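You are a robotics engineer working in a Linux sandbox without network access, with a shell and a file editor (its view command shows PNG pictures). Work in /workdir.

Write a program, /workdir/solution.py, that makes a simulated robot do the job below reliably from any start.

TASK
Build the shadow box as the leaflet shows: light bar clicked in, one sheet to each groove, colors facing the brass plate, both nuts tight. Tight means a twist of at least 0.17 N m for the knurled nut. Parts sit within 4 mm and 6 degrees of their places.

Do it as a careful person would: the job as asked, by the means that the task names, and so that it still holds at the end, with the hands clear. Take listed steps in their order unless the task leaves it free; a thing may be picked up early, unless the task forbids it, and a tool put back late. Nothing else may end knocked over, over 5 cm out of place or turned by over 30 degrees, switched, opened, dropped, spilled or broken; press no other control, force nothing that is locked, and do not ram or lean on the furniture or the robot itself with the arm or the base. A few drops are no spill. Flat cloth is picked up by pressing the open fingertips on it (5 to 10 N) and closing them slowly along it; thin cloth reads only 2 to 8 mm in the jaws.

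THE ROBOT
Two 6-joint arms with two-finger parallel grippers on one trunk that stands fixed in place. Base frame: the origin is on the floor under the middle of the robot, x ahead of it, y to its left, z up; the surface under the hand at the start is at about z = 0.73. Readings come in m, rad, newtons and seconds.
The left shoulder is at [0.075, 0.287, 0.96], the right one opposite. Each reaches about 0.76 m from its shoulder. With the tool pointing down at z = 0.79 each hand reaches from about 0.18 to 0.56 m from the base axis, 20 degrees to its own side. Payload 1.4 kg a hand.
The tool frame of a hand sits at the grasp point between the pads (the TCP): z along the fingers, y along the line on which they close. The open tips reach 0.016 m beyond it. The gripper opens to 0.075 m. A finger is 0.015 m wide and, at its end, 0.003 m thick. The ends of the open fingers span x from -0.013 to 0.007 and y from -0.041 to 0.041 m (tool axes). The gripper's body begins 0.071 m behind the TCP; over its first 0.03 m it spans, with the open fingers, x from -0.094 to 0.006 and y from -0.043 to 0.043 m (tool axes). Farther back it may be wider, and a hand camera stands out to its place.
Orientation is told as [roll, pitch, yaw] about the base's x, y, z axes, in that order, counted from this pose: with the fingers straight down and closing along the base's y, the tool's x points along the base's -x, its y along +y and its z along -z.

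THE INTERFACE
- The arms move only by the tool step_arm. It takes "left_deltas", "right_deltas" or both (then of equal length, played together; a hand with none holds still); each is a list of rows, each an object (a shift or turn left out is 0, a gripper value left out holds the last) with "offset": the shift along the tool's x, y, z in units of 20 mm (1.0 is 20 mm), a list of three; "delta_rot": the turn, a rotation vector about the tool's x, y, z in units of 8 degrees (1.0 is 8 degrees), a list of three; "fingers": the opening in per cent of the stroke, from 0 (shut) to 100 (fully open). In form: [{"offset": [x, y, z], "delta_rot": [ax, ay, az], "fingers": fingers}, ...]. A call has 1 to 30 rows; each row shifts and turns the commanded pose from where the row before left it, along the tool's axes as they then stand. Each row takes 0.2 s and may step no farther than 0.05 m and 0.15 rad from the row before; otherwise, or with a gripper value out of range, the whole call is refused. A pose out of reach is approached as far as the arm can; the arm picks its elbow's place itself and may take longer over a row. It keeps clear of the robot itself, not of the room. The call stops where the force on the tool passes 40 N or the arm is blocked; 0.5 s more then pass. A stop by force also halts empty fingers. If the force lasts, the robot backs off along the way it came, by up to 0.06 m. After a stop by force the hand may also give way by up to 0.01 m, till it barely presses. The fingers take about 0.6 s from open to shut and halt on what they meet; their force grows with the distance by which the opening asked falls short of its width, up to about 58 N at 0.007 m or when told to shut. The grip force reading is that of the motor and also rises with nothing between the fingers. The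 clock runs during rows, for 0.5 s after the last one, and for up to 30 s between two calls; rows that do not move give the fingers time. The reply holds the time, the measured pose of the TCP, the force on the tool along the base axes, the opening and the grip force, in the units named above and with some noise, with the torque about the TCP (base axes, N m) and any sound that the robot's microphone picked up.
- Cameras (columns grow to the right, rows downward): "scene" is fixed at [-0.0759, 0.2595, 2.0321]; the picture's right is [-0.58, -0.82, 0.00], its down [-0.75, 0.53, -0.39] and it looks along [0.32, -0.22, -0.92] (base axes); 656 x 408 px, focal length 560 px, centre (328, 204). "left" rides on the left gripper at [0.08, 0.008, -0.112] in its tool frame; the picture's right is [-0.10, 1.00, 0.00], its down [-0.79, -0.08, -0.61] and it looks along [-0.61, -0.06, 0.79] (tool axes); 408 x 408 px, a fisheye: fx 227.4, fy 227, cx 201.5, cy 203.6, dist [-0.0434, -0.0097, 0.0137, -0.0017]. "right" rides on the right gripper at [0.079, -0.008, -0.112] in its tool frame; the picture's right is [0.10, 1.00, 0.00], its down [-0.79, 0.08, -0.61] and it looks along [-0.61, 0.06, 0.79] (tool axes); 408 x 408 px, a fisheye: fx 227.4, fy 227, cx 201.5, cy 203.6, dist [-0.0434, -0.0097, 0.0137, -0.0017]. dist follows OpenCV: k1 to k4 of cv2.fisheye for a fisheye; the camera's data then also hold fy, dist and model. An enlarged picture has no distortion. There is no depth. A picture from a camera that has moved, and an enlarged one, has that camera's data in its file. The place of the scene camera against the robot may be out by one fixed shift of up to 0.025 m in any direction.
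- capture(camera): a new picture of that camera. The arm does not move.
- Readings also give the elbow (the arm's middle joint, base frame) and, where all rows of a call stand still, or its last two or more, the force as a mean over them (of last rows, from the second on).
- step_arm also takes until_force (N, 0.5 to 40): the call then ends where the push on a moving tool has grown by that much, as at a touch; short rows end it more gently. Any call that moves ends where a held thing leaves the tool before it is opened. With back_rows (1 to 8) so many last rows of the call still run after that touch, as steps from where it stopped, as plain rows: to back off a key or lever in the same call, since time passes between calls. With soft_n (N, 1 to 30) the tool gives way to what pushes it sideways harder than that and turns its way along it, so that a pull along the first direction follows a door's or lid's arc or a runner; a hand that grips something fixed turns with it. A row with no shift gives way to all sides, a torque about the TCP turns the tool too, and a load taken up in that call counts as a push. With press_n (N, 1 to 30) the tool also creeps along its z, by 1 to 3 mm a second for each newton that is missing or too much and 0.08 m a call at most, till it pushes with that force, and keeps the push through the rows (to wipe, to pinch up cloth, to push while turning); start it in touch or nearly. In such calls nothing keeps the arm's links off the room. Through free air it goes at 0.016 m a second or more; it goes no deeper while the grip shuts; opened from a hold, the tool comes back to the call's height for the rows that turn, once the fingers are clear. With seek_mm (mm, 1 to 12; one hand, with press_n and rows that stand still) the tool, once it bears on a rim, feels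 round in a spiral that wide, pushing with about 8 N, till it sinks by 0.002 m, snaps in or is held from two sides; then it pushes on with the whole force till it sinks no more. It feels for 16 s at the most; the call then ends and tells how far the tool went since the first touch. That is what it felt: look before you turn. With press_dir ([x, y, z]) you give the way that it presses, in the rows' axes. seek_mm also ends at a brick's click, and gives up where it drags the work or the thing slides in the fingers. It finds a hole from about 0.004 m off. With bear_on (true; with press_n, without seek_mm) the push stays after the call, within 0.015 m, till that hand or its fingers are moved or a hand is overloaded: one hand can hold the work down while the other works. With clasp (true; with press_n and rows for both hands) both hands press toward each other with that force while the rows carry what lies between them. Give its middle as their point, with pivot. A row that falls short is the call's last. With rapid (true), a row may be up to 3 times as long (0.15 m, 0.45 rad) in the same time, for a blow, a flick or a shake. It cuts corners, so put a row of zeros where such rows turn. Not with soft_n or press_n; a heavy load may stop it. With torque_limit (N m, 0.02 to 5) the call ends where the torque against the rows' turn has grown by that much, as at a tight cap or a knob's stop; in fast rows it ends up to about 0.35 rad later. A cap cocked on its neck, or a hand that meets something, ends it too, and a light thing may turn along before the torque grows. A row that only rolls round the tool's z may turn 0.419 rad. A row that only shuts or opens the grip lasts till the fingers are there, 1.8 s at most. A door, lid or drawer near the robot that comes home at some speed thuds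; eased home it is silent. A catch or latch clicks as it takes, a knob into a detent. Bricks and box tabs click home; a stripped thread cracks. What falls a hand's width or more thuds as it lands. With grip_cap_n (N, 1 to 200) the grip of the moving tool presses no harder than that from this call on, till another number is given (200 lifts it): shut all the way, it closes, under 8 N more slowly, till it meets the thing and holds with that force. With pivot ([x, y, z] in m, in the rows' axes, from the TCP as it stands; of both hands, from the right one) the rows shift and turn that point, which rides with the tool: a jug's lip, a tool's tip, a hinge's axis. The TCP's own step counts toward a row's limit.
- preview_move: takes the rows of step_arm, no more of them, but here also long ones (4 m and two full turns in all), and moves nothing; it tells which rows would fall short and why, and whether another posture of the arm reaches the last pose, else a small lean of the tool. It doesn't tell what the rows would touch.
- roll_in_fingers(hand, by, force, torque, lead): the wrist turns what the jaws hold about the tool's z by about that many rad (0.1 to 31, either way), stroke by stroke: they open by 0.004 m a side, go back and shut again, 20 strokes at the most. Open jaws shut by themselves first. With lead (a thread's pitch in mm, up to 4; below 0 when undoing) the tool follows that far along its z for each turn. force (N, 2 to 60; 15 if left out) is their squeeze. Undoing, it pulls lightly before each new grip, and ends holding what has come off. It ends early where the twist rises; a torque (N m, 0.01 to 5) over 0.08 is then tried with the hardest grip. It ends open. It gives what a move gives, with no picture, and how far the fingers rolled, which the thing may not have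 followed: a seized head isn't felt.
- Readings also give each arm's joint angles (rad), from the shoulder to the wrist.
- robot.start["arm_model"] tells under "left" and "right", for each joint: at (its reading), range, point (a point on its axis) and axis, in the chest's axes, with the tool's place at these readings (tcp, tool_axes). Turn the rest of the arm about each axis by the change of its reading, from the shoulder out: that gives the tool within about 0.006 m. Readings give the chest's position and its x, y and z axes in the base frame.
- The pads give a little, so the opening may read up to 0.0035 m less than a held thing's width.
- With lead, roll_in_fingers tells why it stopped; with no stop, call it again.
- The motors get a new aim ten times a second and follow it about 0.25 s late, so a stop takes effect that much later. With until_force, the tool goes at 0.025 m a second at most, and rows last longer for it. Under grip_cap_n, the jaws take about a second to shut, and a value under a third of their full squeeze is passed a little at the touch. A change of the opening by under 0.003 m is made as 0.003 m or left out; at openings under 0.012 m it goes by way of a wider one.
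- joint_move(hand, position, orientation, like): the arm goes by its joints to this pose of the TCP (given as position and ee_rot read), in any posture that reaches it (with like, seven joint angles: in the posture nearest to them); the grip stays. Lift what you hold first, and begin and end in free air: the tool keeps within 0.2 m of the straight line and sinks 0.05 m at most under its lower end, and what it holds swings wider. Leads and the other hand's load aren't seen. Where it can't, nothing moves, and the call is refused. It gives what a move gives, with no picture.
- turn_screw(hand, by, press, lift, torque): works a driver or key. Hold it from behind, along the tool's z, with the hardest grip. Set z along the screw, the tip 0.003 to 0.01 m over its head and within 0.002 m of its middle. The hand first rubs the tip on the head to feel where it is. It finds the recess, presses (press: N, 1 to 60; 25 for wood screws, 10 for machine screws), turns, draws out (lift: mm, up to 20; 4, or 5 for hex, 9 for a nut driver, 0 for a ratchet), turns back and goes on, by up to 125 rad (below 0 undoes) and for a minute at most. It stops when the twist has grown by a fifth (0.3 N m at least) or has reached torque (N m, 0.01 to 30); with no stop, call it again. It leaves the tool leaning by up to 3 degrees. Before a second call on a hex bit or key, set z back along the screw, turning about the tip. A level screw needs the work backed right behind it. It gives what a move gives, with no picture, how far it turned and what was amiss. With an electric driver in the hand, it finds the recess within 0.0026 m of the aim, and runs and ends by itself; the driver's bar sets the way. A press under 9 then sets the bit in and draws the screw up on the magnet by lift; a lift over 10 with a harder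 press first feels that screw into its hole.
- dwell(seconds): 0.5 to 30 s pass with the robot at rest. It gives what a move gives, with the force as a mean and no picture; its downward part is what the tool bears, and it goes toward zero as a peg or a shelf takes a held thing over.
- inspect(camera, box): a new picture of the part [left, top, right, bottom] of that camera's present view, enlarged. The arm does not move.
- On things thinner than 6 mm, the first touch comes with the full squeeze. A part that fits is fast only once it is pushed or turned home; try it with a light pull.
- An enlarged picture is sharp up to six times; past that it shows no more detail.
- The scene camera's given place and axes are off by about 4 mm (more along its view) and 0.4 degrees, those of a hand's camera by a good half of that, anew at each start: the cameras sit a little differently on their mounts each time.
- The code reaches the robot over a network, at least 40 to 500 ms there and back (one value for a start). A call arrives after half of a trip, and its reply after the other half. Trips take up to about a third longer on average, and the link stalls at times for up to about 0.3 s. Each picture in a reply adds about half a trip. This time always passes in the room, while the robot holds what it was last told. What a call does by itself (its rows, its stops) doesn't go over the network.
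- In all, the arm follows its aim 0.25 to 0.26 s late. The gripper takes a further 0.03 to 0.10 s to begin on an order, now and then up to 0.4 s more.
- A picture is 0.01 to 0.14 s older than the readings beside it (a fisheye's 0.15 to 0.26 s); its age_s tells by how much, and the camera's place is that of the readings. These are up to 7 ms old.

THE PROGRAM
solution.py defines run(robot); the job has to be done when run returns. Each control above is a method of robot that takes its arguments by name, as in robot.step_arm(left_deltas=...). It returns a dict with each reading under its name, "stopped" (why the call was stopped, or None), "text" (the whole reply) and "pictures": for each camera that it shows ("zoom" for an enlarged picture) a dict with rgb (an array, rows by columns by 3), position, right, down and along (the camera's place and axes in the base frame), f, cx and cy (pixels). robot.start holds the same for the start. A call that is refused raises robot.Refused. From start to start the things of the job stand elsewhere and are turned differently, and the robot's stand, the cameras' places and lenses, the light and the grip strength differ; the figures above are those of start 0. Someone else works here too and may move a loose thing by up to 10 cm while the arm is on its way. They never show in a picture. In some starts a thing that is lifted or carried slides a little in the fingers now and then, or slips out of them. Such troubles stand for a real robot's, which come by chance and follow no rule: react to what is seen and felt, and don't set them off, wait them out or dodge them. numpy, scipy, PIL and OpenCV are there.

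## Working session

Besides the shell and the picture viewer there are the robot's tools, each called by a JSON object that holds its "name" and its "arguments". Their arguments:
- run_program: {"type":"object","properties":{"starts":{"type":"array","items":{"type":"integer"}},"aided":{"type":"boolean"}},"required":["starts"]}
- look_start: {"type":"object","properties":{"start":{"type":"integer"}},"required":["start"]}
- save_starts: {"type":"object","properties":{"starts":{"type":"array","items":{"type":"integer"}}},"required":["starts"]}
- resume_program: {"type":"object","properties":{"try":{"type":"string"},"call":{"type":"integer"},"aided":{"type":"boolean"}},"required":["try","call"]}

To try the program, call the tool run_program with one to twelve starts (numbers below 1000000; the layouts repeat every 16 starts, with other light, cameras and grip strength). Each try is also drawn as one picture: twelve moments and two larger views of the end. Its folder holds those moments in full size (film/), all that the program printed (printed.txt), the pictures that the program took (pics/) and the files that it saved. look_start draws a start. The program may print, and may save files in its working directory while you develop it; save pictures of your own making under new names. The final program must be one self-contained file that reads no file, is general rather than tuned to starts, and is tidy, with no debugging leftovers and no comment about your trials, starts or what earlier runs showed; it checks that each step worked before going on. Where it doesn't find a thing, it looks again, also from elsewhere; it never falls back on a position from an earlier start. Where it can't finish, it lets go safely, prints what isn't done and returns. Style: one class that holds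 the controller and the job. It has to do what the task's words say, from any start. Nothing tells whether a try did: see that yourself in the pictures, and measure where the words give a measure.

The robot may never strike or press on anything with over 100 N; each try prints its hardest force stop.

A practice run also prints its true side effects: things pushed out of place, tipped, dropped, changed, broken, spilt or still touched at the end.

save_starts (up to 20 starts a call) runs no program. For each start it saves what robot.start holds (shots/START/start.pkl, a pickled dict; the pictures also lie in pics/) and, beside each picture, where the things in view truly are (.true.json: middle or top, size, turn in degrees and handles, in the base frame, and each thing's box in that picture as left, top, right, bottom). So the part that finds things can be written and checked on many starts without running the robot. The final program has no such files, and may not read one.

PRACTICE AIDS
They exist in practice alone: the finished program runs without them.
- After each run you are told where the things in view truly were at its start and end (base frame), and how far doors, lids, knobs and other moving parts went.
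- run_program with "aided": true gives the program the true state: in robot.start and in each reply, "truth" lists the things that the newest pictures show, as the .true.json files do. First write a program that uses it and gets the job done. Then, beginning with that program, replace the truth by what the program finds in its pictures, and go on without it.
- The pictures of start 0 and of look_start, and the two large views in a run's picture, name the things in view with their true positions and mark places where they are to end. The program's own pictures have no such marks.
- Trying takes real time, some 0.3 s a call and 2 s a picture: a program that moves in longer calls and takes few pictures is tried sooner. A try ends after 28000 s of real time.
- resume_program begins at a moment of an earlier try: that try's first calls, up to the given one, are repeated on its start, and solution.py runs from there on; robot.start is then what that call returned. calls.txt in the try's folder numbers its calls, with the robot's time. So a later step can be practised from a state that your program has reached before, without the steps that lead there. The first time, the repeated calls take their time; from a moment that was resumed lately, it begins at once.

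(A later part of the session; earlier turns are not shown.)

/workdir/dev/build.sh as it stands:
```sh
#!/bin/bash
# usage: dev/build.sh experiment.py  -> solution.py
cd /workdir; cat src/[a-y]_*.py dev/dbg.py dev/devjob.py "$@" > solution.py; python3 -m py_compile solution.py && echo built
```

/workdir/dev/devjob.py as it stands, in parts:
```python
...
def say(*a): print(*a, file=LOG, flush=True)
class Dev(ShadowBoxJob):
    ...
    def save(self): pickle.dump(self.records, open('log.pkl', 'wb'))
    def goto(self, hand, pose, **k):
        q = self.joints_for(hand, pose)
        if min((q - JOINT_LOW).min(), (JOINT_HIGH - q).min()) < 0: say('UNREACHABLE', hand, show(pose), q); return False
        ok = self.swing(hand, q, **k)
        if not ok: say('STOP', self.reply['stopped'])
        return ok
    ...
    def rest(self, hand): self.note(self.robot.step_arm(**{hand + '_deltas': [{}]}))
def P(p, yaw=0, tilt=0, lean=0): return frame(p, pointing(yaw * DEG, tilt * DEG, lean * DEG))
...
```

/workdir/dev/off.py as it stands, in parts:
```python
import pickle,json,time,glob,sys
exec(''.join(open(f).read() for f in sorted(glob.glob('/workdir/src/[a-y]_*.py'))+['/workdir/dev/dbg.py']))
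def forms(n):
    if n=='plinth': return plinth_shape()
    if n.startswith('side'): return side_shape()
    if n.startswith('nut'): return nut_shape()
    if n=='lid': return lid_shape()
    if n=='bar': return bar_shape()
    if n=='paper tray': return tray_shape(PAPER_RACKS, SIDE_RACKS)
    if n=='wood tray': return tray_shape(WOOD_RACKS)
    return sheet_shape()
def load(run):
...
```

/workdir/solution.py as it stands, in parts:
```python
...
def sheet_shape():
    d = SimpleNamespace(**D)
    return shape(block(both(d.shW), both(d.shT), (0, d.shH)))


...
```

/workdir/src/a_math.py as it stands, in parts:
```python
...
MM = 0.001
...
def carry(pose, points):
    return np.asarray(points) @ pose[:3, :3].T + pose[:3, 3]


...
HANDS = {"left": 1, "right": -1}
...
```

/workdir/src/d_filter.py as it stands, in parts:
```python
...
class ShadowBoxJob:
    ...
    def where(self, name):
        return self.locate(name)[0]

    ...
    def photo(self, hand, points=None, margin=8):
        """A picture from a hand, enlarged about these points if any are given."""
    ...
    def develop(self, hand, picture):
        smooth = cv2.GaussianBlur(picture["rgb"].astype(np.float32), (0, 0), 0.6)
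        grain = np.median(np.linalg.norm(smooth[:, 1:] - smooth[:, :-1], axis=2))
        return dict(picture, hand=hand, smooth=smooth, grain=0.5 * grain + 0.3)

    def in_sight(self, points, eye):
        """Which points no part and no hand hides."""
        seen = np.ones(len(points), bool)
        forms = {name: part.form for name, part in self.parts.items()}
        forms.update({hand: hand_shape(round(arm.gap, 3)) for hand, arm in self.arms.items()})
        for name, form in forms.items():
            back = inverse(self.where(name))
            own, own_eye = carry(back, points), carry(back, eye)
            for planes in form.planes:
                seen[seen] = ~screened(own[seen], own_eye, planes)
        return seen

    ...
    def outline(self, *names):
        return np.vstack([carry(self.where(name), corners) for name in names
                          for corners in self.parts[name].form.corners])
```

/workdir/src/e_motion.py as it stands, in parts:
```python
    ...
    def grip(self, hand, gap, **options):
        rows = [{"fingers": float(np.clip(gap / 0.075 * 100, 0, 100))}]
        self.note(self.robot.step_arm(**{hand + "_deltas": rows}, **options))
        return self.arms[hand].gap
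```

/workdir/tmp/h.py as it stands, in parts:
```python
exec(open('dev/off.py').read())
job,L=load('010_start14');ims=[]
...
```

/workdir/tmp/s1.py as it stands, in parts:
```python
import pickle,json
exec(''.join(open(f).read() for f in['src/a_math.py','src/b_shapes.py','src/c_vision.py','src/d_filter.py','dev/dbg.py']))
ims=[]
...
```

View /workdir/tmp/m.png

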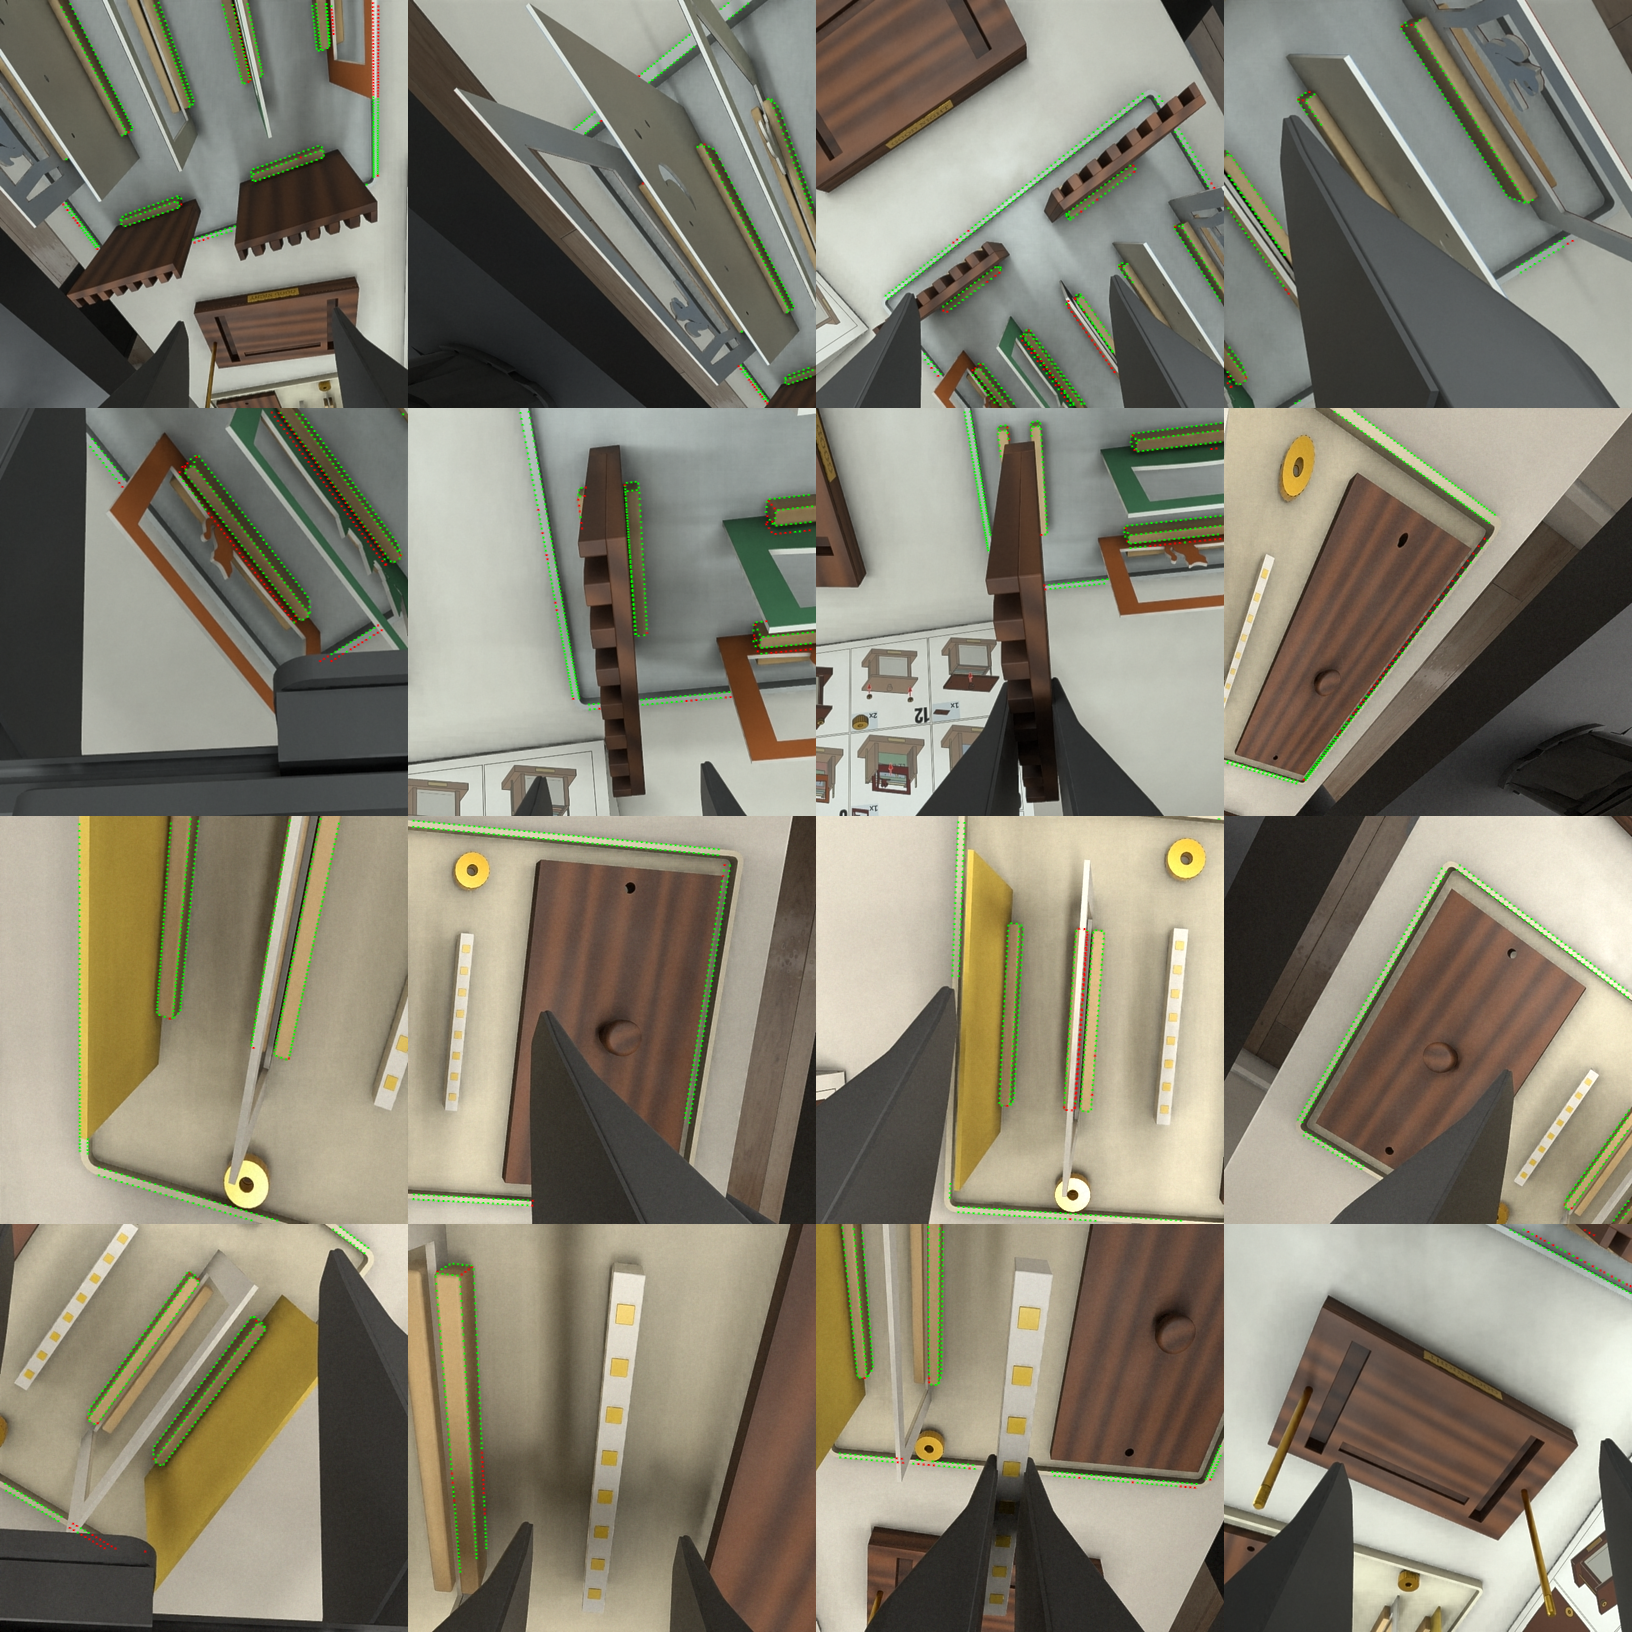

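```bash
cd /workdir; cp src/b_shapes.py dev/b_shapes_dims.py; cat > src/b_shapes.py <<'E'


# ---------------------------------------------------------------- shapes (millimetres)

def solid(points, tone=0, edges=True):
    """A convex piece. Its tone tells if its outline is darker (-1) than what lies behind."""
    hull = ConvexHull(np.array(points, float) * MM, qhull_options="Qt")
    piece = SimpleNamespace(hulls=[hull], edges=[])
    for face, other in enumerate(hull.neighbors if edges else []):
        for k in np.flatnonzero(other > face):
            first, second = hull.equations[face, :3], hull.equations[other[k], :3]
            if first @ second < 0.9999:
                ends = hull.points[np.delete(hull.simplices[face], k)]
                piece.edges.append([*ends.ravel(), *first, *second, first @ second > 0.85, tone])
    return piece


def block(xs, ys, zs, **kind):
    return solid(list(product(xs, ys, zs)), **kind)


def ring(x, y, z, radius, count=24):
    angles = np.arange(count) * 2 * np.pi / count
    return [(x + radius * np.cos(a), y + radius * np.sin(a), z) for a in angles]


def rod(x, y, radius, low, high, count=24, **kind):
    return solid(ring(x, y, low, radius, count) + ring(x, y, high, radius, count), **kind)


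def lines(points, normal, closed=True):
    """Edges that lie in a face: the rim of a slot, the border of a print."""
    points = np.array(points, float) * MM
    pairs = list(zip(points, np.roll(points, -1, axis=0)))[:None if closed else -1]
    return SimpleNamespace(hulls=[], edges=[[*a, *b, *normal, *normal, False, 0] for a, b in pairs])


def rectangle(xs, ys, z):
    return lines([(xs[0], ys[0], z), (xs[1], ys[0], z), (xs[1], ys[1], z), (xs[0], ys[1], z)], Z)


def skin(hulls, spacing=9 * MM):
    """Points spread over the faces of convex pieces."""
    points = []
    for a, b, c in np.vstack([hull.points[hull.simplices] for hull in hulls]):
        count = int(1.5 * np.linalg.norm([b - a, c - b, a - c], axis=1).max() / spacing) + 1
        i, j = np.triu_indices(count + 1)
        points.append(a + np.outer(j, b - a) / count + np.outer(i, c - b) / count)
    points = np.vstack(points)
    spaced = points[np.unique(np.round(points / spacing), axis=0, return_index=True)[1]]
    return np.vstack([spaced] + [hull.points[hull.vertices] for hull in hulls])


def shape(*pieces, brass=()):
    """Edges to be seen, planes that hide, boxes to keep clear of, and spots of brass colour."""
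    hulls = [hull for piece in pieces for hull in piece.hulls]
    return SimpleNamespace(edges=np.array([e for piece in pieces for e in piece.edges], float),
                           planes=[np.unique(hull.equations.round(7), axis=0) for hull in hulls],
                           boxes=np.array([(hull.min_bound, hull.max_bound) for hull in hulls]),
                           corners=np.vstack([hull.points[hull.vertices] for hull in hulls]),
                           brass=np.reshape(brass, (-1, 3)) * MM, skin=skin(hulls))


def both(size):
    return -size, size


def plinth_shape():
    pieces = [block(both(112), both(62), (0, 26), tone=-1), rectangle(both(60.4), (30.45, 39.55), 26)]
    for s in both(1):
        pieces += [rectangle((s * 71, s * 85.5), both(50.25), 26), rod(s * 99, 0, 3, 25, 167, 16)]
    return shape(*pieces)


def side_shape():
    body = block(both(7), both(50), (0, 132), tone=-1)
    body.edges = [e for e in body.edges if min(e[0], e[3]) < 0 or min(e[2], e[5]) < MM]
    teeth, grooves = [(7, -50, 132)], []
    for y in np.arange(-3, 4) * 14:
        teeth += [(7, y - 3.8, 132), (-1, y - 3.8, 132), (-1, y + 3.8, 132), (7, y + 3.8, 132)]
        wall = [(3.8, 132), (1.75, 123), (1.75, 17)]
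        grooves.append(lines([(7, y - w, z) for w, z in wall] + [(7, y + w, z) for w, z in wall[::-1]],
                             X, closed=False))
    return shape(body, *grooves, lines(teeth + [(7, 50, 132)], Z, closed=False))


def bar_shape():
    places = (np.arange(8) - 3.5) * 14.3
    lamps = [rectangle((x - 2.63, x + 2.63), both(2.63), 18.2) for x in places]
    return shape(block(both(60), both(4.3), (0, 18)), *lamps, brass=[(x, 0, 18) for x in places])


def lid_shape():
    holes = [lines(ring(x, 0, 12, 3.5, 12), Z) for x in both(99)]
    return shape(block(both(112), both(62), (0, 12), tone=-1), rod(0, 0, 11, 24, 36), *holes)


def nut_shape():
    return shape(rod(0, 0, 11.2, 4, 14), rod(0, 0, 6.5, 0, 5, 12), lines(ring(0, 0, 14, 3.3, 12), Z),
                 brass=ring(0, 0, 14, 7.5, 8))


def tray_shape(sheet_racks, side_racks=()):
    pieces = []
    for s in both(1):
        for inset in (0, 3.8):
            pieces += [lines([(s * (130 - inset), y, 12) for y in both(152)], Z, closed=False),
                       lines([(x, s * (160 - inset), 12) for x in both(122)], Z, closed=False)]
        pieces += [block((s * 130, s * 126), both(160), (0, 12), edges=False),
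                   block(both(130), (s * 160, s * 156), (0, 12), edges=False)]
        pieces += [block((x - 55, x + 55), (y + s * 1.8, y + s * 8.2), (5, 24)) for x, y in sheet_racks]
        pieces += [block((x + s * 8, x + s * 14.3), (y - 35, y + 35), (5, 21)) for x, y in side_racks]
    return shape(*pieces, block(both(126), both(156), (0, 5), edges=False))


@lru_cache(maxsize=None)
def hand_shape(gap):
    """Fingers, rails, motor and camera in the tool frame, for an opening in millimetres."""
    pieces = [block((-97, 9), both(47), (-93, -62), edges=False),
              rod(-44, 0, 30, -200, -93, 8, edges=False),
              block((-14, 72), both(13), (-127, -116), edges=False)]
    sections = [(16, -4.5, 3), (-10, -30, 8), (-32, -52, 19), (-53, -97, 31), (-68, -97, 31)]
    for s, pair in product(both(1), zip(sections, sections[1:])):
        pieces.append(solid([(x, s * (gap / 2 + y), z) for z, back, thick in pair
                             for x in (back, 7) for y in (0, thick)], edges=False))
    form = shape(*pieces, block((72, 104), both(20), (-137, -105), edges=False))
    form.planes.pop()
    return form


PAPER_RACKS = [(-38, y) for y in (-124, -62, 0, 62, 124)]
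SIDE_RACKS = [(95, -75), (95, 75)]
WOOD_RACKS = [(0, 78), (0, 128)]
PLINTH, SIDE, BAR, LID, NUT = plinth_shape(), side_shape(), bar_shape(), lid_shape(), nut_shape()
SHEET = shape(block(both(76.4), both(1.2), (0, 112)))
PAPER_TRAY, WOOD_TRAY = tray_shape(PAPER_RACKS, SIDE_RACKS), tray_shape(WOOD_RACKS)
TABLE, TRAY_FLOOR = 0.73, 5 * MM
E
python3 - <<'E'
import re
s=open('dev/dbg.py').read()
for a,b in (("plinth_shape()","PLINTH"),("tray_shape(PAPER_RACKS, SIDE_RACKS)","PAPER_TRAY"),("tray_shape(WOOD_RACKS)","WOOD_TRAY"),("side_shape()","SIDE"),("nut_shape()","NUT"),("lid_shape()","LID"),("bar_shape()","BAR"),("sheet_shape()","SHEET")):
    s=s.replace(a,b)
open('dev/dbg.py','w').write(s)
s=open('dev/off.py').read()
for a,b in (("plinth_shape()","PLINTH"),("tray_shape(PAPER_RACKS, SIDE_RACKS)","PAPER_TRAY"),("tray_shape(WOOD_RACKS)","WOOD_TRAY"),("side_shape()","SIDE"),("nut_shape()","NUT"),("lid_shape()","LID"),("bar_shape()","BAR"),("sheet_shape()","SHEET")):
    s=s.replace(a,b)
open('dev/off.py','w').write(s)
s=open('src/d_filter.py').read()
s=s.replace("hand_shape(round(arm.gap, 3))","hand_shape(round(arm.gap / MM))")
s=s.replace("""        return np.vstack([carry(self.where(name), corners) for name in names
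                          for corners in self.parts[name].form.corners])""","""        return np.vstack([carry(self.where(name), self.parts[name].form.corners) for name in names])""")
open('src/d_filter.py','w').write(s)
E
time python3 -c "
exec(open('dev/off.py').read())
print([len(f.skin) for f in (PLINTH,SIDE,BAR,LID,NUT,SHEET,PAPER_TRAY,hand_shape(20))])"
cat > dev/e8.py <<'E'
def run(robot):
    j=Dev(robot)
    try: body(j)
    except Exception: traceback.print_exc()
    j.save()
def body(j):
    robot=j.robot
    for h in HANDS: j.grip(h,0)
    for h,s in HANDS.items(): j.goto(h,P([.3,.3*s,1.0],0,10))
    for h,s in HANDS.items():
        for p in(P([.28,.3*s,1.03],0,5),P([.38,.3*s,1.0],-90*s,-5),P([.33,.13*s,1.0],-70*s,10)):
            j.goto(h,p);j.rest(h);j.tag='survey';j.photo(h)
            r=robot.inspect(camera=h,box=[50,20,358,260]);j.develop(h,r['pictures']['zoom'])
        if s>0: say(list(r.keys()),r['text'])
        j.goto(h,P([.3,.3*s,1.0],0,10))
    T={t['name']:t for t in robot.capture(camera='scene')['truth']}
    c=np.mean([t['centre'] for n,t in T.items() if 'tray' in n],0)
    j.goto('right',P([.33,-.2,1.0],25,50));j.rest('right');j.tag='leaflet';j.photo('right',np.array([[c[0]+.3,c[1]+y,z] for y in(-.2,.2) for z in(.75,.98)]))
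    j.goto('right',P([.3,-.3,1.0],0,10))
    j.tag='fingers'
    for h in HANDS:
        j.grip(h,.03);j.rest(h);j.photo(h,carry(j.where(h),[[0,-.025,.016],[0,.025,-.02]]))
E
dev/build.sh dev/e8.py
```

```text
[1006, 478, 53, 824, 99, 229, 2760, 1423]
built
real	0m0.483s
user	0m0.573s
sys	0m0.050s
```

{"name": "run_program", "arguments": {"starts": [0,1,2,3,4,5,6,7], "aided": true}}

```text
start 0: the program ran to its end; ended at 49 s after 41 calls; force stops 0; side effects: none; picture: runs/011_start0/film.png
truly, at the start (base frame, m): shadow box plinth middle [0.324, -0.066, 0.813], turned -170.0 degrees; grooved side middle [0.235, 0.145, 0.801], turned -90.0 degrees; grooved side middle [0.385, 0.145, 0.801], turned -90.0 degrees; rabbit paper-cut middle [0.312, 0.278, 0.791], turned -90.0 degrees; cat paper-cut middle [0.436, 0.278, 0.791], turned -90.0 degrees; squirrel paper-cut middle [0.188, 0.278, 0.791], turned -90.0 degrees; fir paper-cut middle [0.374, 0.278, 0.791], turned -90.0 degrees; moon paper-cut middle [0.249, 0.278, 0.791], turned -90.0 degrees; front pane middle [0.385, -0.33, 0.791], turned -92.0 degrees; back board middle [0.433, -0.332, 0.791], turned -92.0 degrees; shadow box lid middle [0.222, -0.324, 0.753], turned -92.0 degrees; light bar middle [0.329, -0.328, 0.744], turned -92.0 degrees; knurled nut middle [0.333, -0.227, 0.742], turned 88.0 degrees; knurled nut middle [0.326, -0.429, 0.742], turned 88.0 degrees; woodwork tray middle [0.305, -0.327, 0.742], turned -92.0 degrees; paper-cut tray middle [0.31, 0.24, 0.742], turned -90.0 degrees
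truly, at the end (base frame, m): shadow box plinth middle [0.324, -0.066, 0.813], turned -170.0 degrees; grooved side middle [0.235, 0.145, 0.801], turned -90.0 degrees; grooved side middle [0.385, 0.145, 0.801], turned -90.0 degrees; rabbit paper-cut middle [0.312, 0.278, 0.791], turned -90.0 degrees; cat paper-cut middle [0.436, 0.278, 0.791], turned -90.0 degrees; squirrel paper-cut middle [0.188, 0.278, 0.791], turned -90.0 degrees; fir paper-cut middle [0.374, 0.278, 0.791], turned -90.0 degrees; moon paper-cut middle [0.249, 0.278, 0.791], turned -90.0 degrees; front pane middle [0.385, -0.33, 0.791], turned -92.0 degrees; back board middle [0.433, -0.332, 0.791], turned -92.0 degrees; shadow box lid middle [0.222, -0.324, 0.753], turned -92.0 degrees; light bar middle [0.329, -0.328, 0.744], turned -92.0 degrees; knurled nut middle [0.333, -0.227, 0.742], turned 88.0 degrees; knurled nut middle [0.326, -0.429, 0.742], turned 88.0 degrees; woodwork tray middle [0.305, -0.327, 0.742], turned -92.0 degrees; paper-cut tray middle [0.31, 0.24, 0.742], turned -90.0 degrees

start 1: the program ran to its end; ended at 58 s after 41 calls; force stops 0; side effects: none; picture: runs/011_start1/film.png
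truly, at the start (base frame, m): shadow box plinth middle [0.403, -0.03, 0.813], turned 25.0 degrees; grooved side middle [0.332, 0.209, 0.801], turned -87.0 degrees; grooved side middle [0.482, 0.217, 0.801], turned -87.0 degrees; rabbit paper-cut middle [0.402, 0.346, 0.791], turned -87.0 degrees; cat paper-cut middle [0.526, 0.353, 0.791], turned -87.0 degrees; squirrel paper-cut middle [0.278, 0.339, 0.791], turned -87.0 degrees; fir paper-cut middle [0.464, 0.349, 0.791], turned -87.0 degrees; moon paper-cut middle [0.339, 0.343, 0.791], turned -87.0 degrees; front pane middle [0.487, -0.3, 0.791], turned -90.0 degrees; back board middle [0.537, -0.3, 0.791], turned -90.0 degrees; shadow box lid middle [0.327, -0.3, 0.753], turned -90.0 degrees; light bar middle [0.434, -0.3, 0.744], turned -90.0 degrees; knurled nut middle [0.473, -0.186, 0.742], turned -141.0 degrees; knurled nut middle [0.434, -0.401, 0.742], turned 90.0 degrees; woodwork tray middle [0.41, -0.3, 0.742], turned -90.0 degrees; paper-cut tray middle [0.402, 0.308, 0.742], turned -87.0 degrees
truly, at the end (base frame, m): shadow box plinth middle [0.403, -0.03, 0.813], turned 25.0 degrees; grooved side middle [0.332, 0.209, 0.801], turned -87.0 degrees; grooved side middle [0.482, 0.217, 0.801], turned -87.0 degrees; rabbit paper-cut middle [0.402, 0.346, 0.791], turned -87.0 degrees; cat paper-cut middle [0.526, 0.353, 0.791], turned -87.0 degrees; squirrel paper-cut middle [0.278, 0.339, 0.791], turned -87.0 degrees; fir paper-cut middle [0.464, 0.349, 0.791], turned -87.0 degrees; moon paper-cut middle [0.339, 0.343, 0.791], turned -87.0 degrees; front pane middle [0.487, -0.3, 0.791], turned -90.0 degrees; back board middle [0.537, -0.3, 0.791], turned -90.0 degrees; shadow box lid middle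 [0.327, -0.3, 0.753], turned -90.0 degrees; light bar middle [0.434, -0.3, 0.744], turned -90.0 degrees; knurled nut middle [0.473, -0.186, 0.742], turned -141.0 degrees; knurled nut middle [0.434, -0.401, 0.742], turned 90.0 degrees; paper-cut tray middle [0.402, 0.308, 0.742], turned -87.0 degrees; woodwork tray middle [0.41, -0.3, 0.742], turned -90.0 degrees

start 2: the program ran to its end; ended at 63 s after 41 calls; force stops 0; side effects: none; picture: runs/011_start2/film.png
truly, at the start (base frame, m): shadow box plinth middle [0.332, -0.071, 0.813], turned -37.0 degrees; grooved side middle [0.285, 0.145, 0.801], turned -90.0 degrees; grooved side middle [0.435, 0.145, 0.801], turned -90.0 degrees; rabbit paper-cut middle [0.362, 0.278, 0.791], turned -90.0 degrees; cat paper-cut middle [0.486, 0.278, 0.791], turned -90.0 degrees; squirrel paper-cut middle [0.238, 0.278, 0.791], turned -90.0 degrees; fir paper-cut middle [0.424, 0.278, 0.791], turned -90.0 degrees; moon paper-cut middle [0.299, 0.278, 0.791], turned -90.0 degrees; front pane middle [0.431, -0.354, 0.791], turned -89.0 degrees; back board middle [0.481, -0.353, 0.791], turned -89.0 degrees; shadow box lid middle [0.272, -0.356, 0.753], turned -89.0 degrees; light bar middle [0.379, -0.355, 0.744], turned -89.0 degrees; knurled nut middle [0.44, -0.239, 0.742], turned 106.0 degrees; knurled nut middle [0.373, -0.256, 0.742], turned -40.0 degrees; woodwork tray middle [0.355, -0.355, 0.742], turned -89.0 degrees; paper-cut tray middle [0.36, 0.24, 0.742], turned -90.0 degrees
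truly, at the end (base frame, m): shadow box plinth middle [0.332, -0.071, 0.813], turned -37.0 degrees; grooved side middle [0.285, 0.145, 0.801], turned -90.0 degrees; grooved side middle [0.435, 0.145, 0.801], turned -90.0 degrees; rabbit paper-cut middle [0.362, 0.278, 0.791], turned -90.0 degrees; cat paper-cut middle [0.486, 0.278, 0.791], turned -90.0 degrees; squirrel paper-cut middle [0.238, 0.278, 0.791], turned -90.0 degrees; fir paper-cut middle [0.424, 0.278, 0.791], turned -90.0 degrees; moon paper-cut middle [0.299, 0.278, 0.791], turned -90.0 degrees; front pane middle [0.431, -0.354, 0.791], turned -89.0 degrees; back board middle [0.481, -0.353, 0.791], turned -89.0 degrees; shadow box lid middle [0.272, -0.356, 0.753], turned -89.0 degrees; light bar middle [0.379, -0.355, 0.744], turned -89.0 degrees; knurled nut middle [0.44, -0.239, 0.742], turned 106.0 degrees; knurled nut middle [0.373, -0.256, 0.742], turned -40.0 degrees; paper-cut tray middle [0.36, 0.24, 0.742], turned -90.0 degrees; woodwork tray middle [0.355, -0.355, 0.742], turned -89.0 degrees

start 3: the program ran to its end; ended at 56 s after 41 calls; force stops 0; side effects: none; picture: runs/011_start3/film.png
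truly, at the start (base frame, m): shadow box plinth middle [0.367, -0.042, 0.813], turned 25.0 degrees; grooved side middle [0.335, 0.145, 0.801], turned -90.0 degrees; grooved side middle [0.485, 0.145, 0.801], turned -90.0 degrees; rabbit paper-cut middle [0.412, 0.278, 0.791], turned -90.0 degrees; cat paper-cut middle [0.536, 0.278, 0.791], turned -90.0 degrees; squirrel paper-cut middle [0.288, 0.278, 0.791], turned -90.0 degrees; fir paper-cut middle [0.474, 0.278, 0.791], turned -90.0 degrees; moon paper-cut middle [0.349, 0.278, 0.791], turned -90.0 degrees; front pane middle [0.489, -0.35, 0.791], turned -90.0 degrees; back board middle [0.539, -0.35, 0.791], turned -90.0 degrees; shadow box lid middle [0.327, -0.35, 0.753], turned -90.0 degrees; light bar middle [0.434, -0.35, 0.744], turned -90.0 degrees; knurled nut middle [0.503, -0.236, 0.742], turned -97.0 degrees; knurled nut middle [0.434, -0.451, 0.742], turned 90.0 degrees; paper-cut tray middle [0.41, 0.24, 0.742], turned -90.0 degrees; woodwork tray middle [0.41, -0.35, 0.742], turned -90.0 degrees
truly, at the end (base frame, m): shadow box plinth middle [0.367, -0.042, 0.813], turned 25.0 degrees; grooved side middle [0.335, 0.145, 0.801], turned -90.0 degrees; grooved side middle [0.485, 0.145, 0.801], turned -90.0 degrees; rabbit paper-cut middle [0.412, 0.278, 0.791], turned -90.0 degrees; cat paper-cut middle [0.536, 0.278, 0.791], turned -90.0 degrees; squirrel paper-cut middle [0.288, 0.278, 0.791], turned -90.0 degrees; fir paper-cut middle [0.474, 0.278, 0.791], turned -90.0 degrees; moon paper-cut middle [0.349, 0.278, 0.791], turned -90.0 degrees; front pane middle [0.489, -0.35, 0.791], turned -90.0 degrees; back board middle [0.539, -0.35, 0.791], turned -90.0 degrees; shadow box lid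 middle [0.327, -0.35, 0.753], turned -90.0 degrees; light bar middle [0.434, -0.35, 0.744], turned -90.0 degrees; knurled nut middle [0.503, -0.236, 0.742], turned -97.0 degrees; knurled nut middle [0.434, -0.451, 0.742], turned 90.0 degrees; paper-cut tray middle [0.41, 0.24, 0.742], turned -90.0 degrees; woodwork tray middle [0.41, -0.35, 0.742], turned -90.0 degrees

start 4: the program ran to its end; ended at 57 s after 41 calls; force stops 0; side effects: none; picture: runs/011_start4/film.png
truly, at the start (base frame, m): shadow box plinth middle [0.405, 0.001, 0.813], turned 42.0 degrees; grooved side middle [0.385, 0.195, 0.801], turned -90.0 degrees; grooved side middle [0.535, 0.195, 0.801], turned -90.0 degrees; rabbit paper-cut middle [0.462, 0.328, 0.791], turned -90.0 degrees; cat paper-cut middle [0.586, 0.328, 0.791], turned -90.0 degrees; squirrel paper-cut middle [0.338, 0.328, 0.791], turned -90.0 degrees; fir paper-cut middle [0.524, 0.328, 0.791], turned -90.0 degrees; moon paper-cut middle [0.399, 0.328, 0.791], turned -90.0 degrees; front pane middle [0.536, -0.3, 0.791], turned -90.0 degrees; back board middle [0.586, -0.3, 0.791], turned -90.0 degrees; shadow box lid middle [0.377, -0.3, 0.753], turned -90.0 degrees; light bar middle [0.484, -0.3, 0.744], turned -90.0 degrees; knurled nut middle [0.499, -0.186, 0.742], turned -105.0 degrees; knurled nut middle [0.484, -0.401, 0.742], turned 90.0 degrees; paper-cut tray middle [0.46, 0.29, 0.742], turned -90.0 degrees; woodwork tray middle [0.46, -0.3, 0.742], turned -90.0 degrees
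truly, at the end (base frame, m): shadow box plinth middle [0.405, 0.001, 0.813], turned 42.0 degrees; grooved side middle [0.385, 0.195, 0.801], turned -90.0 degrees; grooved side middle [0.535, 0.195, 0.801], turned -90.0 degrees; rabbit paper-cut middle [0.462, 0.328, 0.791], turned -90.0 degrees; cat paper-cut middle [0.586, 0.328, 0.791], turned -90.0 degrees; squirrel paper-cut middle [0.338, 0.328, 0.791], turned -90.0 degrees; fir paper-cut middle [0.524, 0.328, 0.791], turned -90.0 degrees; moon paper-cut middle [0.399, 0.328, 0.791], turned -90.0 degrees; front pane middle [0.536, -0.3, 0.791], turned -90.0 degrees; back board middle [0.586, -0.3, 0.791], turned -90.0 degrees; shadow box lid middle [0.377, -0.3, 0.753], turned -90.0 degrees; light bar middle [0.484, -0.3, 0.744], turned -90.0 degrees; knurled nut middle [0.499, -0.186, 0.742], turned -105.0 degrees; knurled nut middle [0.484, -0.401, 0.742], turned 90.0 degrees; paper-cut tray middle [0.46, 0.29, 0.742], turned -90.0 degrees; woodwork tray middle [0.46, -0.3, 0.742], turned -90.0 degrees

start 5: the program ran to its end; ended at 48 s after 41 calls; force stops 0; side effects: none; picture: runs/011_start5/film.png
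truly, at the start (base frame, m): shadow box plinth middle [0.32, -0.131, 0.813], turned -32.0 degrees; grooved side middle [0.285, 0.095, 0.801], turned -90.0 degrees; grooved side middle [0.435, 0.095, 0.801], turned -90.0 degrees; rabbit paper-cut middle [0.362, 0.228, 0.791], turned -90.0 degrees; cat paper-cut middle [0.486, 0.228, 0.791], turned -90.0 degrees; squirrel paper-cut middle [0.238, 0.228, 0.791], turned -90.0 degrees; fir paper-cut middle [0.424, 0.228, 0.791], turned -90.0 degrees; moon paper-cut middle [0.299, 0.228, 0.791], turned -90.0 degrees; front pane middle [0.436, -0.4, 0.791], turned -90.0 degrees; back board middle [0.486, -0.4, 0.791], turned -90.0 degrees; shadow box lid middle [0.277, -0.4, 0.753], turned -90.0 degrees; light bar middle [0.384, -0.4, 0.744], turned -90.0 degrees; knurled nut middle [0.384, -0.299, 0.742], turned 90.0 degrees; knurled nut middle [0.375, -0.514, 0.742], turned 14.0 degrees; woodwork tray middle [0.36, -0.4, 0.742], turned -90.0 degrees; paper-cut tray middle [0.36, 0.19, 0.742], turned -90.0 degrees
truly, at the end (base frame, m): shadow box plinth middle [0.32, -0.131, 0.813], turned -32.0 degrees; grooved side middle [0.285, 0.095, 0.801], turned -90.0 degrees; grooved side middle [0.435, 0.095, 0.801], turned -90.0 degrees; rabbit paper-cut middle [0.362, 0.228, 0.791], turned -90.0 degrees; cat paper-cut middle [0.486, 0.228, 0.791], turned -90.0 degrees; squirrel paper-cut middle [0.238, 0.228, 0.791], turned -90.0 degrees; fir paper-cut middle [0.424, 0.228, 0.791], turned -90.0 degrees; moon paper-cut middle [0.299, 0.228, 0.791], turned -90.0 degrees; front pane middle [0.436, -0.4, 0.791], turned -90.0 degrees; back board middle [0.486, -0.4, 0.791], turned -90.0 degrees; shadow box lid middle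 [0.277, -0.4, 0.753], turned -90.0 degrees; light bar middle [0.384, -0.4, 0.744], turned -90.0 degrees; knurled nut middle [0.384, -0.299, 0.742], turned 90.0 degrees; knurled nut middle [0.375, -0.514, 0.742], turned 14.0 degrees; paper-cut tray middle [0.36, 0.19, 0.742], turned -90.0 degrees; woodwork tray middle [0.36, -0.4, 0.742], turned -90.0 degrees

start 6: the program ran to its end; ended at 53 s after 41 calls; force stops 0; side effects: none; picture: runs/011_start6/film.png
truly, at the start (base frame, m): shadow box plinth middle [0.401, 0.011, 0.813], turned -28.0 degrees; grooved side middle [0.335, 0.195, 0.801], turned -90.0 degrees; grooved side middle [0.485, 0.195, 0.801], turned -90.0 degrees; rabbit paper-cut middle [0.412, 0.328, 0.791], turned -90.0 degrees; cat paper-cut middle [0.536, 0.328, 0.791], turned -90.0 degrees; squirrel paper-cut middle [0.288, 0.328, 0.791], turned -90.0 degrees; fir paper-cut middle [0.474, 0.328, 0.791], turned -90.0 degrees; moon paper-cut middle [0.349, 0.328, 0.791], turned -90.0 degrees; front pane middle [0.487, -0.3, 0.791], turned -89.0 degrees; back board middle [0.537, -0.299, 0.791], turned -89.0 degrees; shadow box lid middle [0.324, -0.304, 0.753], turned -89.0 degrees; light bar middle [0.431, -0.302, 0.744], turned -89.0 degrees; knurled nut middle [0.469, -0.193, 0.742], turned -141.0 degrees; knurled nut middle [0.433, -0.403, 0.742], turned 91.0 degrees; paper-cut tray middle [0.41, 0.29, 0.742], turned -90.0 degrees; woodwork tray middle [0.407, -0.302, 0.742], turned -89.0 degrees
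truly, at the end (base frame, m): shadow box plinth middle [0.401, 0.011, 0.813], turned -28.0 degrees; grooved side middle [0.335, 0.195, 0.801], turned -90.0 degrees; grooved side middle [0.485, 0.195, 0.801], turned -90.0 degrees; rabbit paper-cut middle [0.412, 0.328, 0.791], turned -90.0 degrees; cat paper-cut middle [0.536, 0.328, 0.791], turned -90.0 degrees; squirrel paper-cut middle [0.288, 0.328, 0.791], turned -90.0 degrees; fir paper-cut middle [0.474, 0.328, 0.791], turned -90.0 degrees; moon paper-cut middle [0.349, 0.328, 0.791], turned -90.0 degrees; front pane middle [0.487, -0.3, 0.791], turned -89.0 degrees; back board middle [0.537, -0.299, 0.791], turned -89.0 degrees; shadow box lid middle [0.324, -0.304, 0.753], turned -89.0 degrees; light bar middle [0.431, -0.302, 0.744], turned -89.0 degrees; knurled nut middle [0.469, -0.193, 0.742], turned -141.0 degrees; knurled nut middle [0.433, -0.403, 0.742], turned 91.0 degrees; paper-cut tray middle [0.41, 0.29, 0.742], turned -90.0 degrees; woodwork tray middle [0.407, -0.302, 0.742], turned -89.0 degrees

start 7: the program ran to its end; ended at 53 s after 41 calls; force stops 0; side effects: none; picture: runs/011_start7/film.png
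truly, at the start (base frame, m): shadow box plinth middle [0.451, -0.071, 0.813], turned 87.0 degrees; grooved side middle [0.331, 0.113, 0.801], turned -86.0 degrees; grooved side middle [0.481, 0.123, 0.801], turned -86.0 degrees; rabbit paper-cut middle [0.399, 0.251, 0.791], turned -86.0 degrees; cat paper-cut middle [0.523, 0.259, 0.791], turned -86.0 degrees; squirrel paper-cut middle [0.275, 0.242, 0.791], turned -86.0 degrees; fir paper-cut middle [0.461, 0.255, 0.791], turned -86.0 degrees; moon paper-cut middle [0.336, 0.246, 0.791], turned -86.0 degrees; front pane middle [0.489, -0.4, 0.791], turned -90.0 degrees; back board middle [0.539, -0.4, 0.791], turned -90.0 degrees; shadow box lid middle [0.327, -0.4, 0.753], turned -90.0 degrees; light bar middle [0.434, -0.4, 0.744], turned -90.0 degrees; knurled nut middle [0.529, -0.293, 0.742], turned 24.0 degrees; knurled nut middle [0.464, -0.299, 0.742], turned 4.0 degrees; paper-cut tray middle [0.399, 0.213, 0.742], turned -86.0 degrees; woodwork tray middle [0.41, -0.4, 0.742], turned -90.0 degrees
truly, at the end (base frame, m): shadow box plinth middle [0.451, -0.071, 0.813], turned 87.0 degrees; grooved side middle [0.331, 0.113, 0.801], turned -86.0 degrees; grooved side middle [0.481, 0.123, 0.801], turned -86.0 degrees; rabbit paper-cut middle [0.399, 0.251, 0.791], turned -86.0 degrees; cat paper-cut middle [0.523, 0.259, 0.791], turned -86.0 degrees; squirrel paper-cut middle [0.275, 0.242, 0.791], turned -86.0 degrees; fir paper-cut middle [0.461, 0.255, 0.791], turned -86.0 degrees; moon paper-cut middle [0.336, 0.246, 0.791], turned -86.0 degrees; front pane middle [0.489, -0.4, 0.791], turned -90.0 degrees; back board middle [0.539, -0.4, 0.791], turned -90.0 degrees; shadow box lid middle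 [0.327, -0.4, 0.753], turned -90.0 degrees; light bar middle [0.434, -0.4, 0.744], turned -90.0 degrees; knurled nut middle [0.529, -0.293, 0.742], turned 24.0 degrees; knurled nut middle [0.464, -0.299, 0.742], turned 4.0 degrees; paper-cut tray middle [0.399, 0.213, 0.742], turned -86.0 degrees; woodwork tray middle [0.41, -0.4, 0.742], turned -90.0 degrees
```

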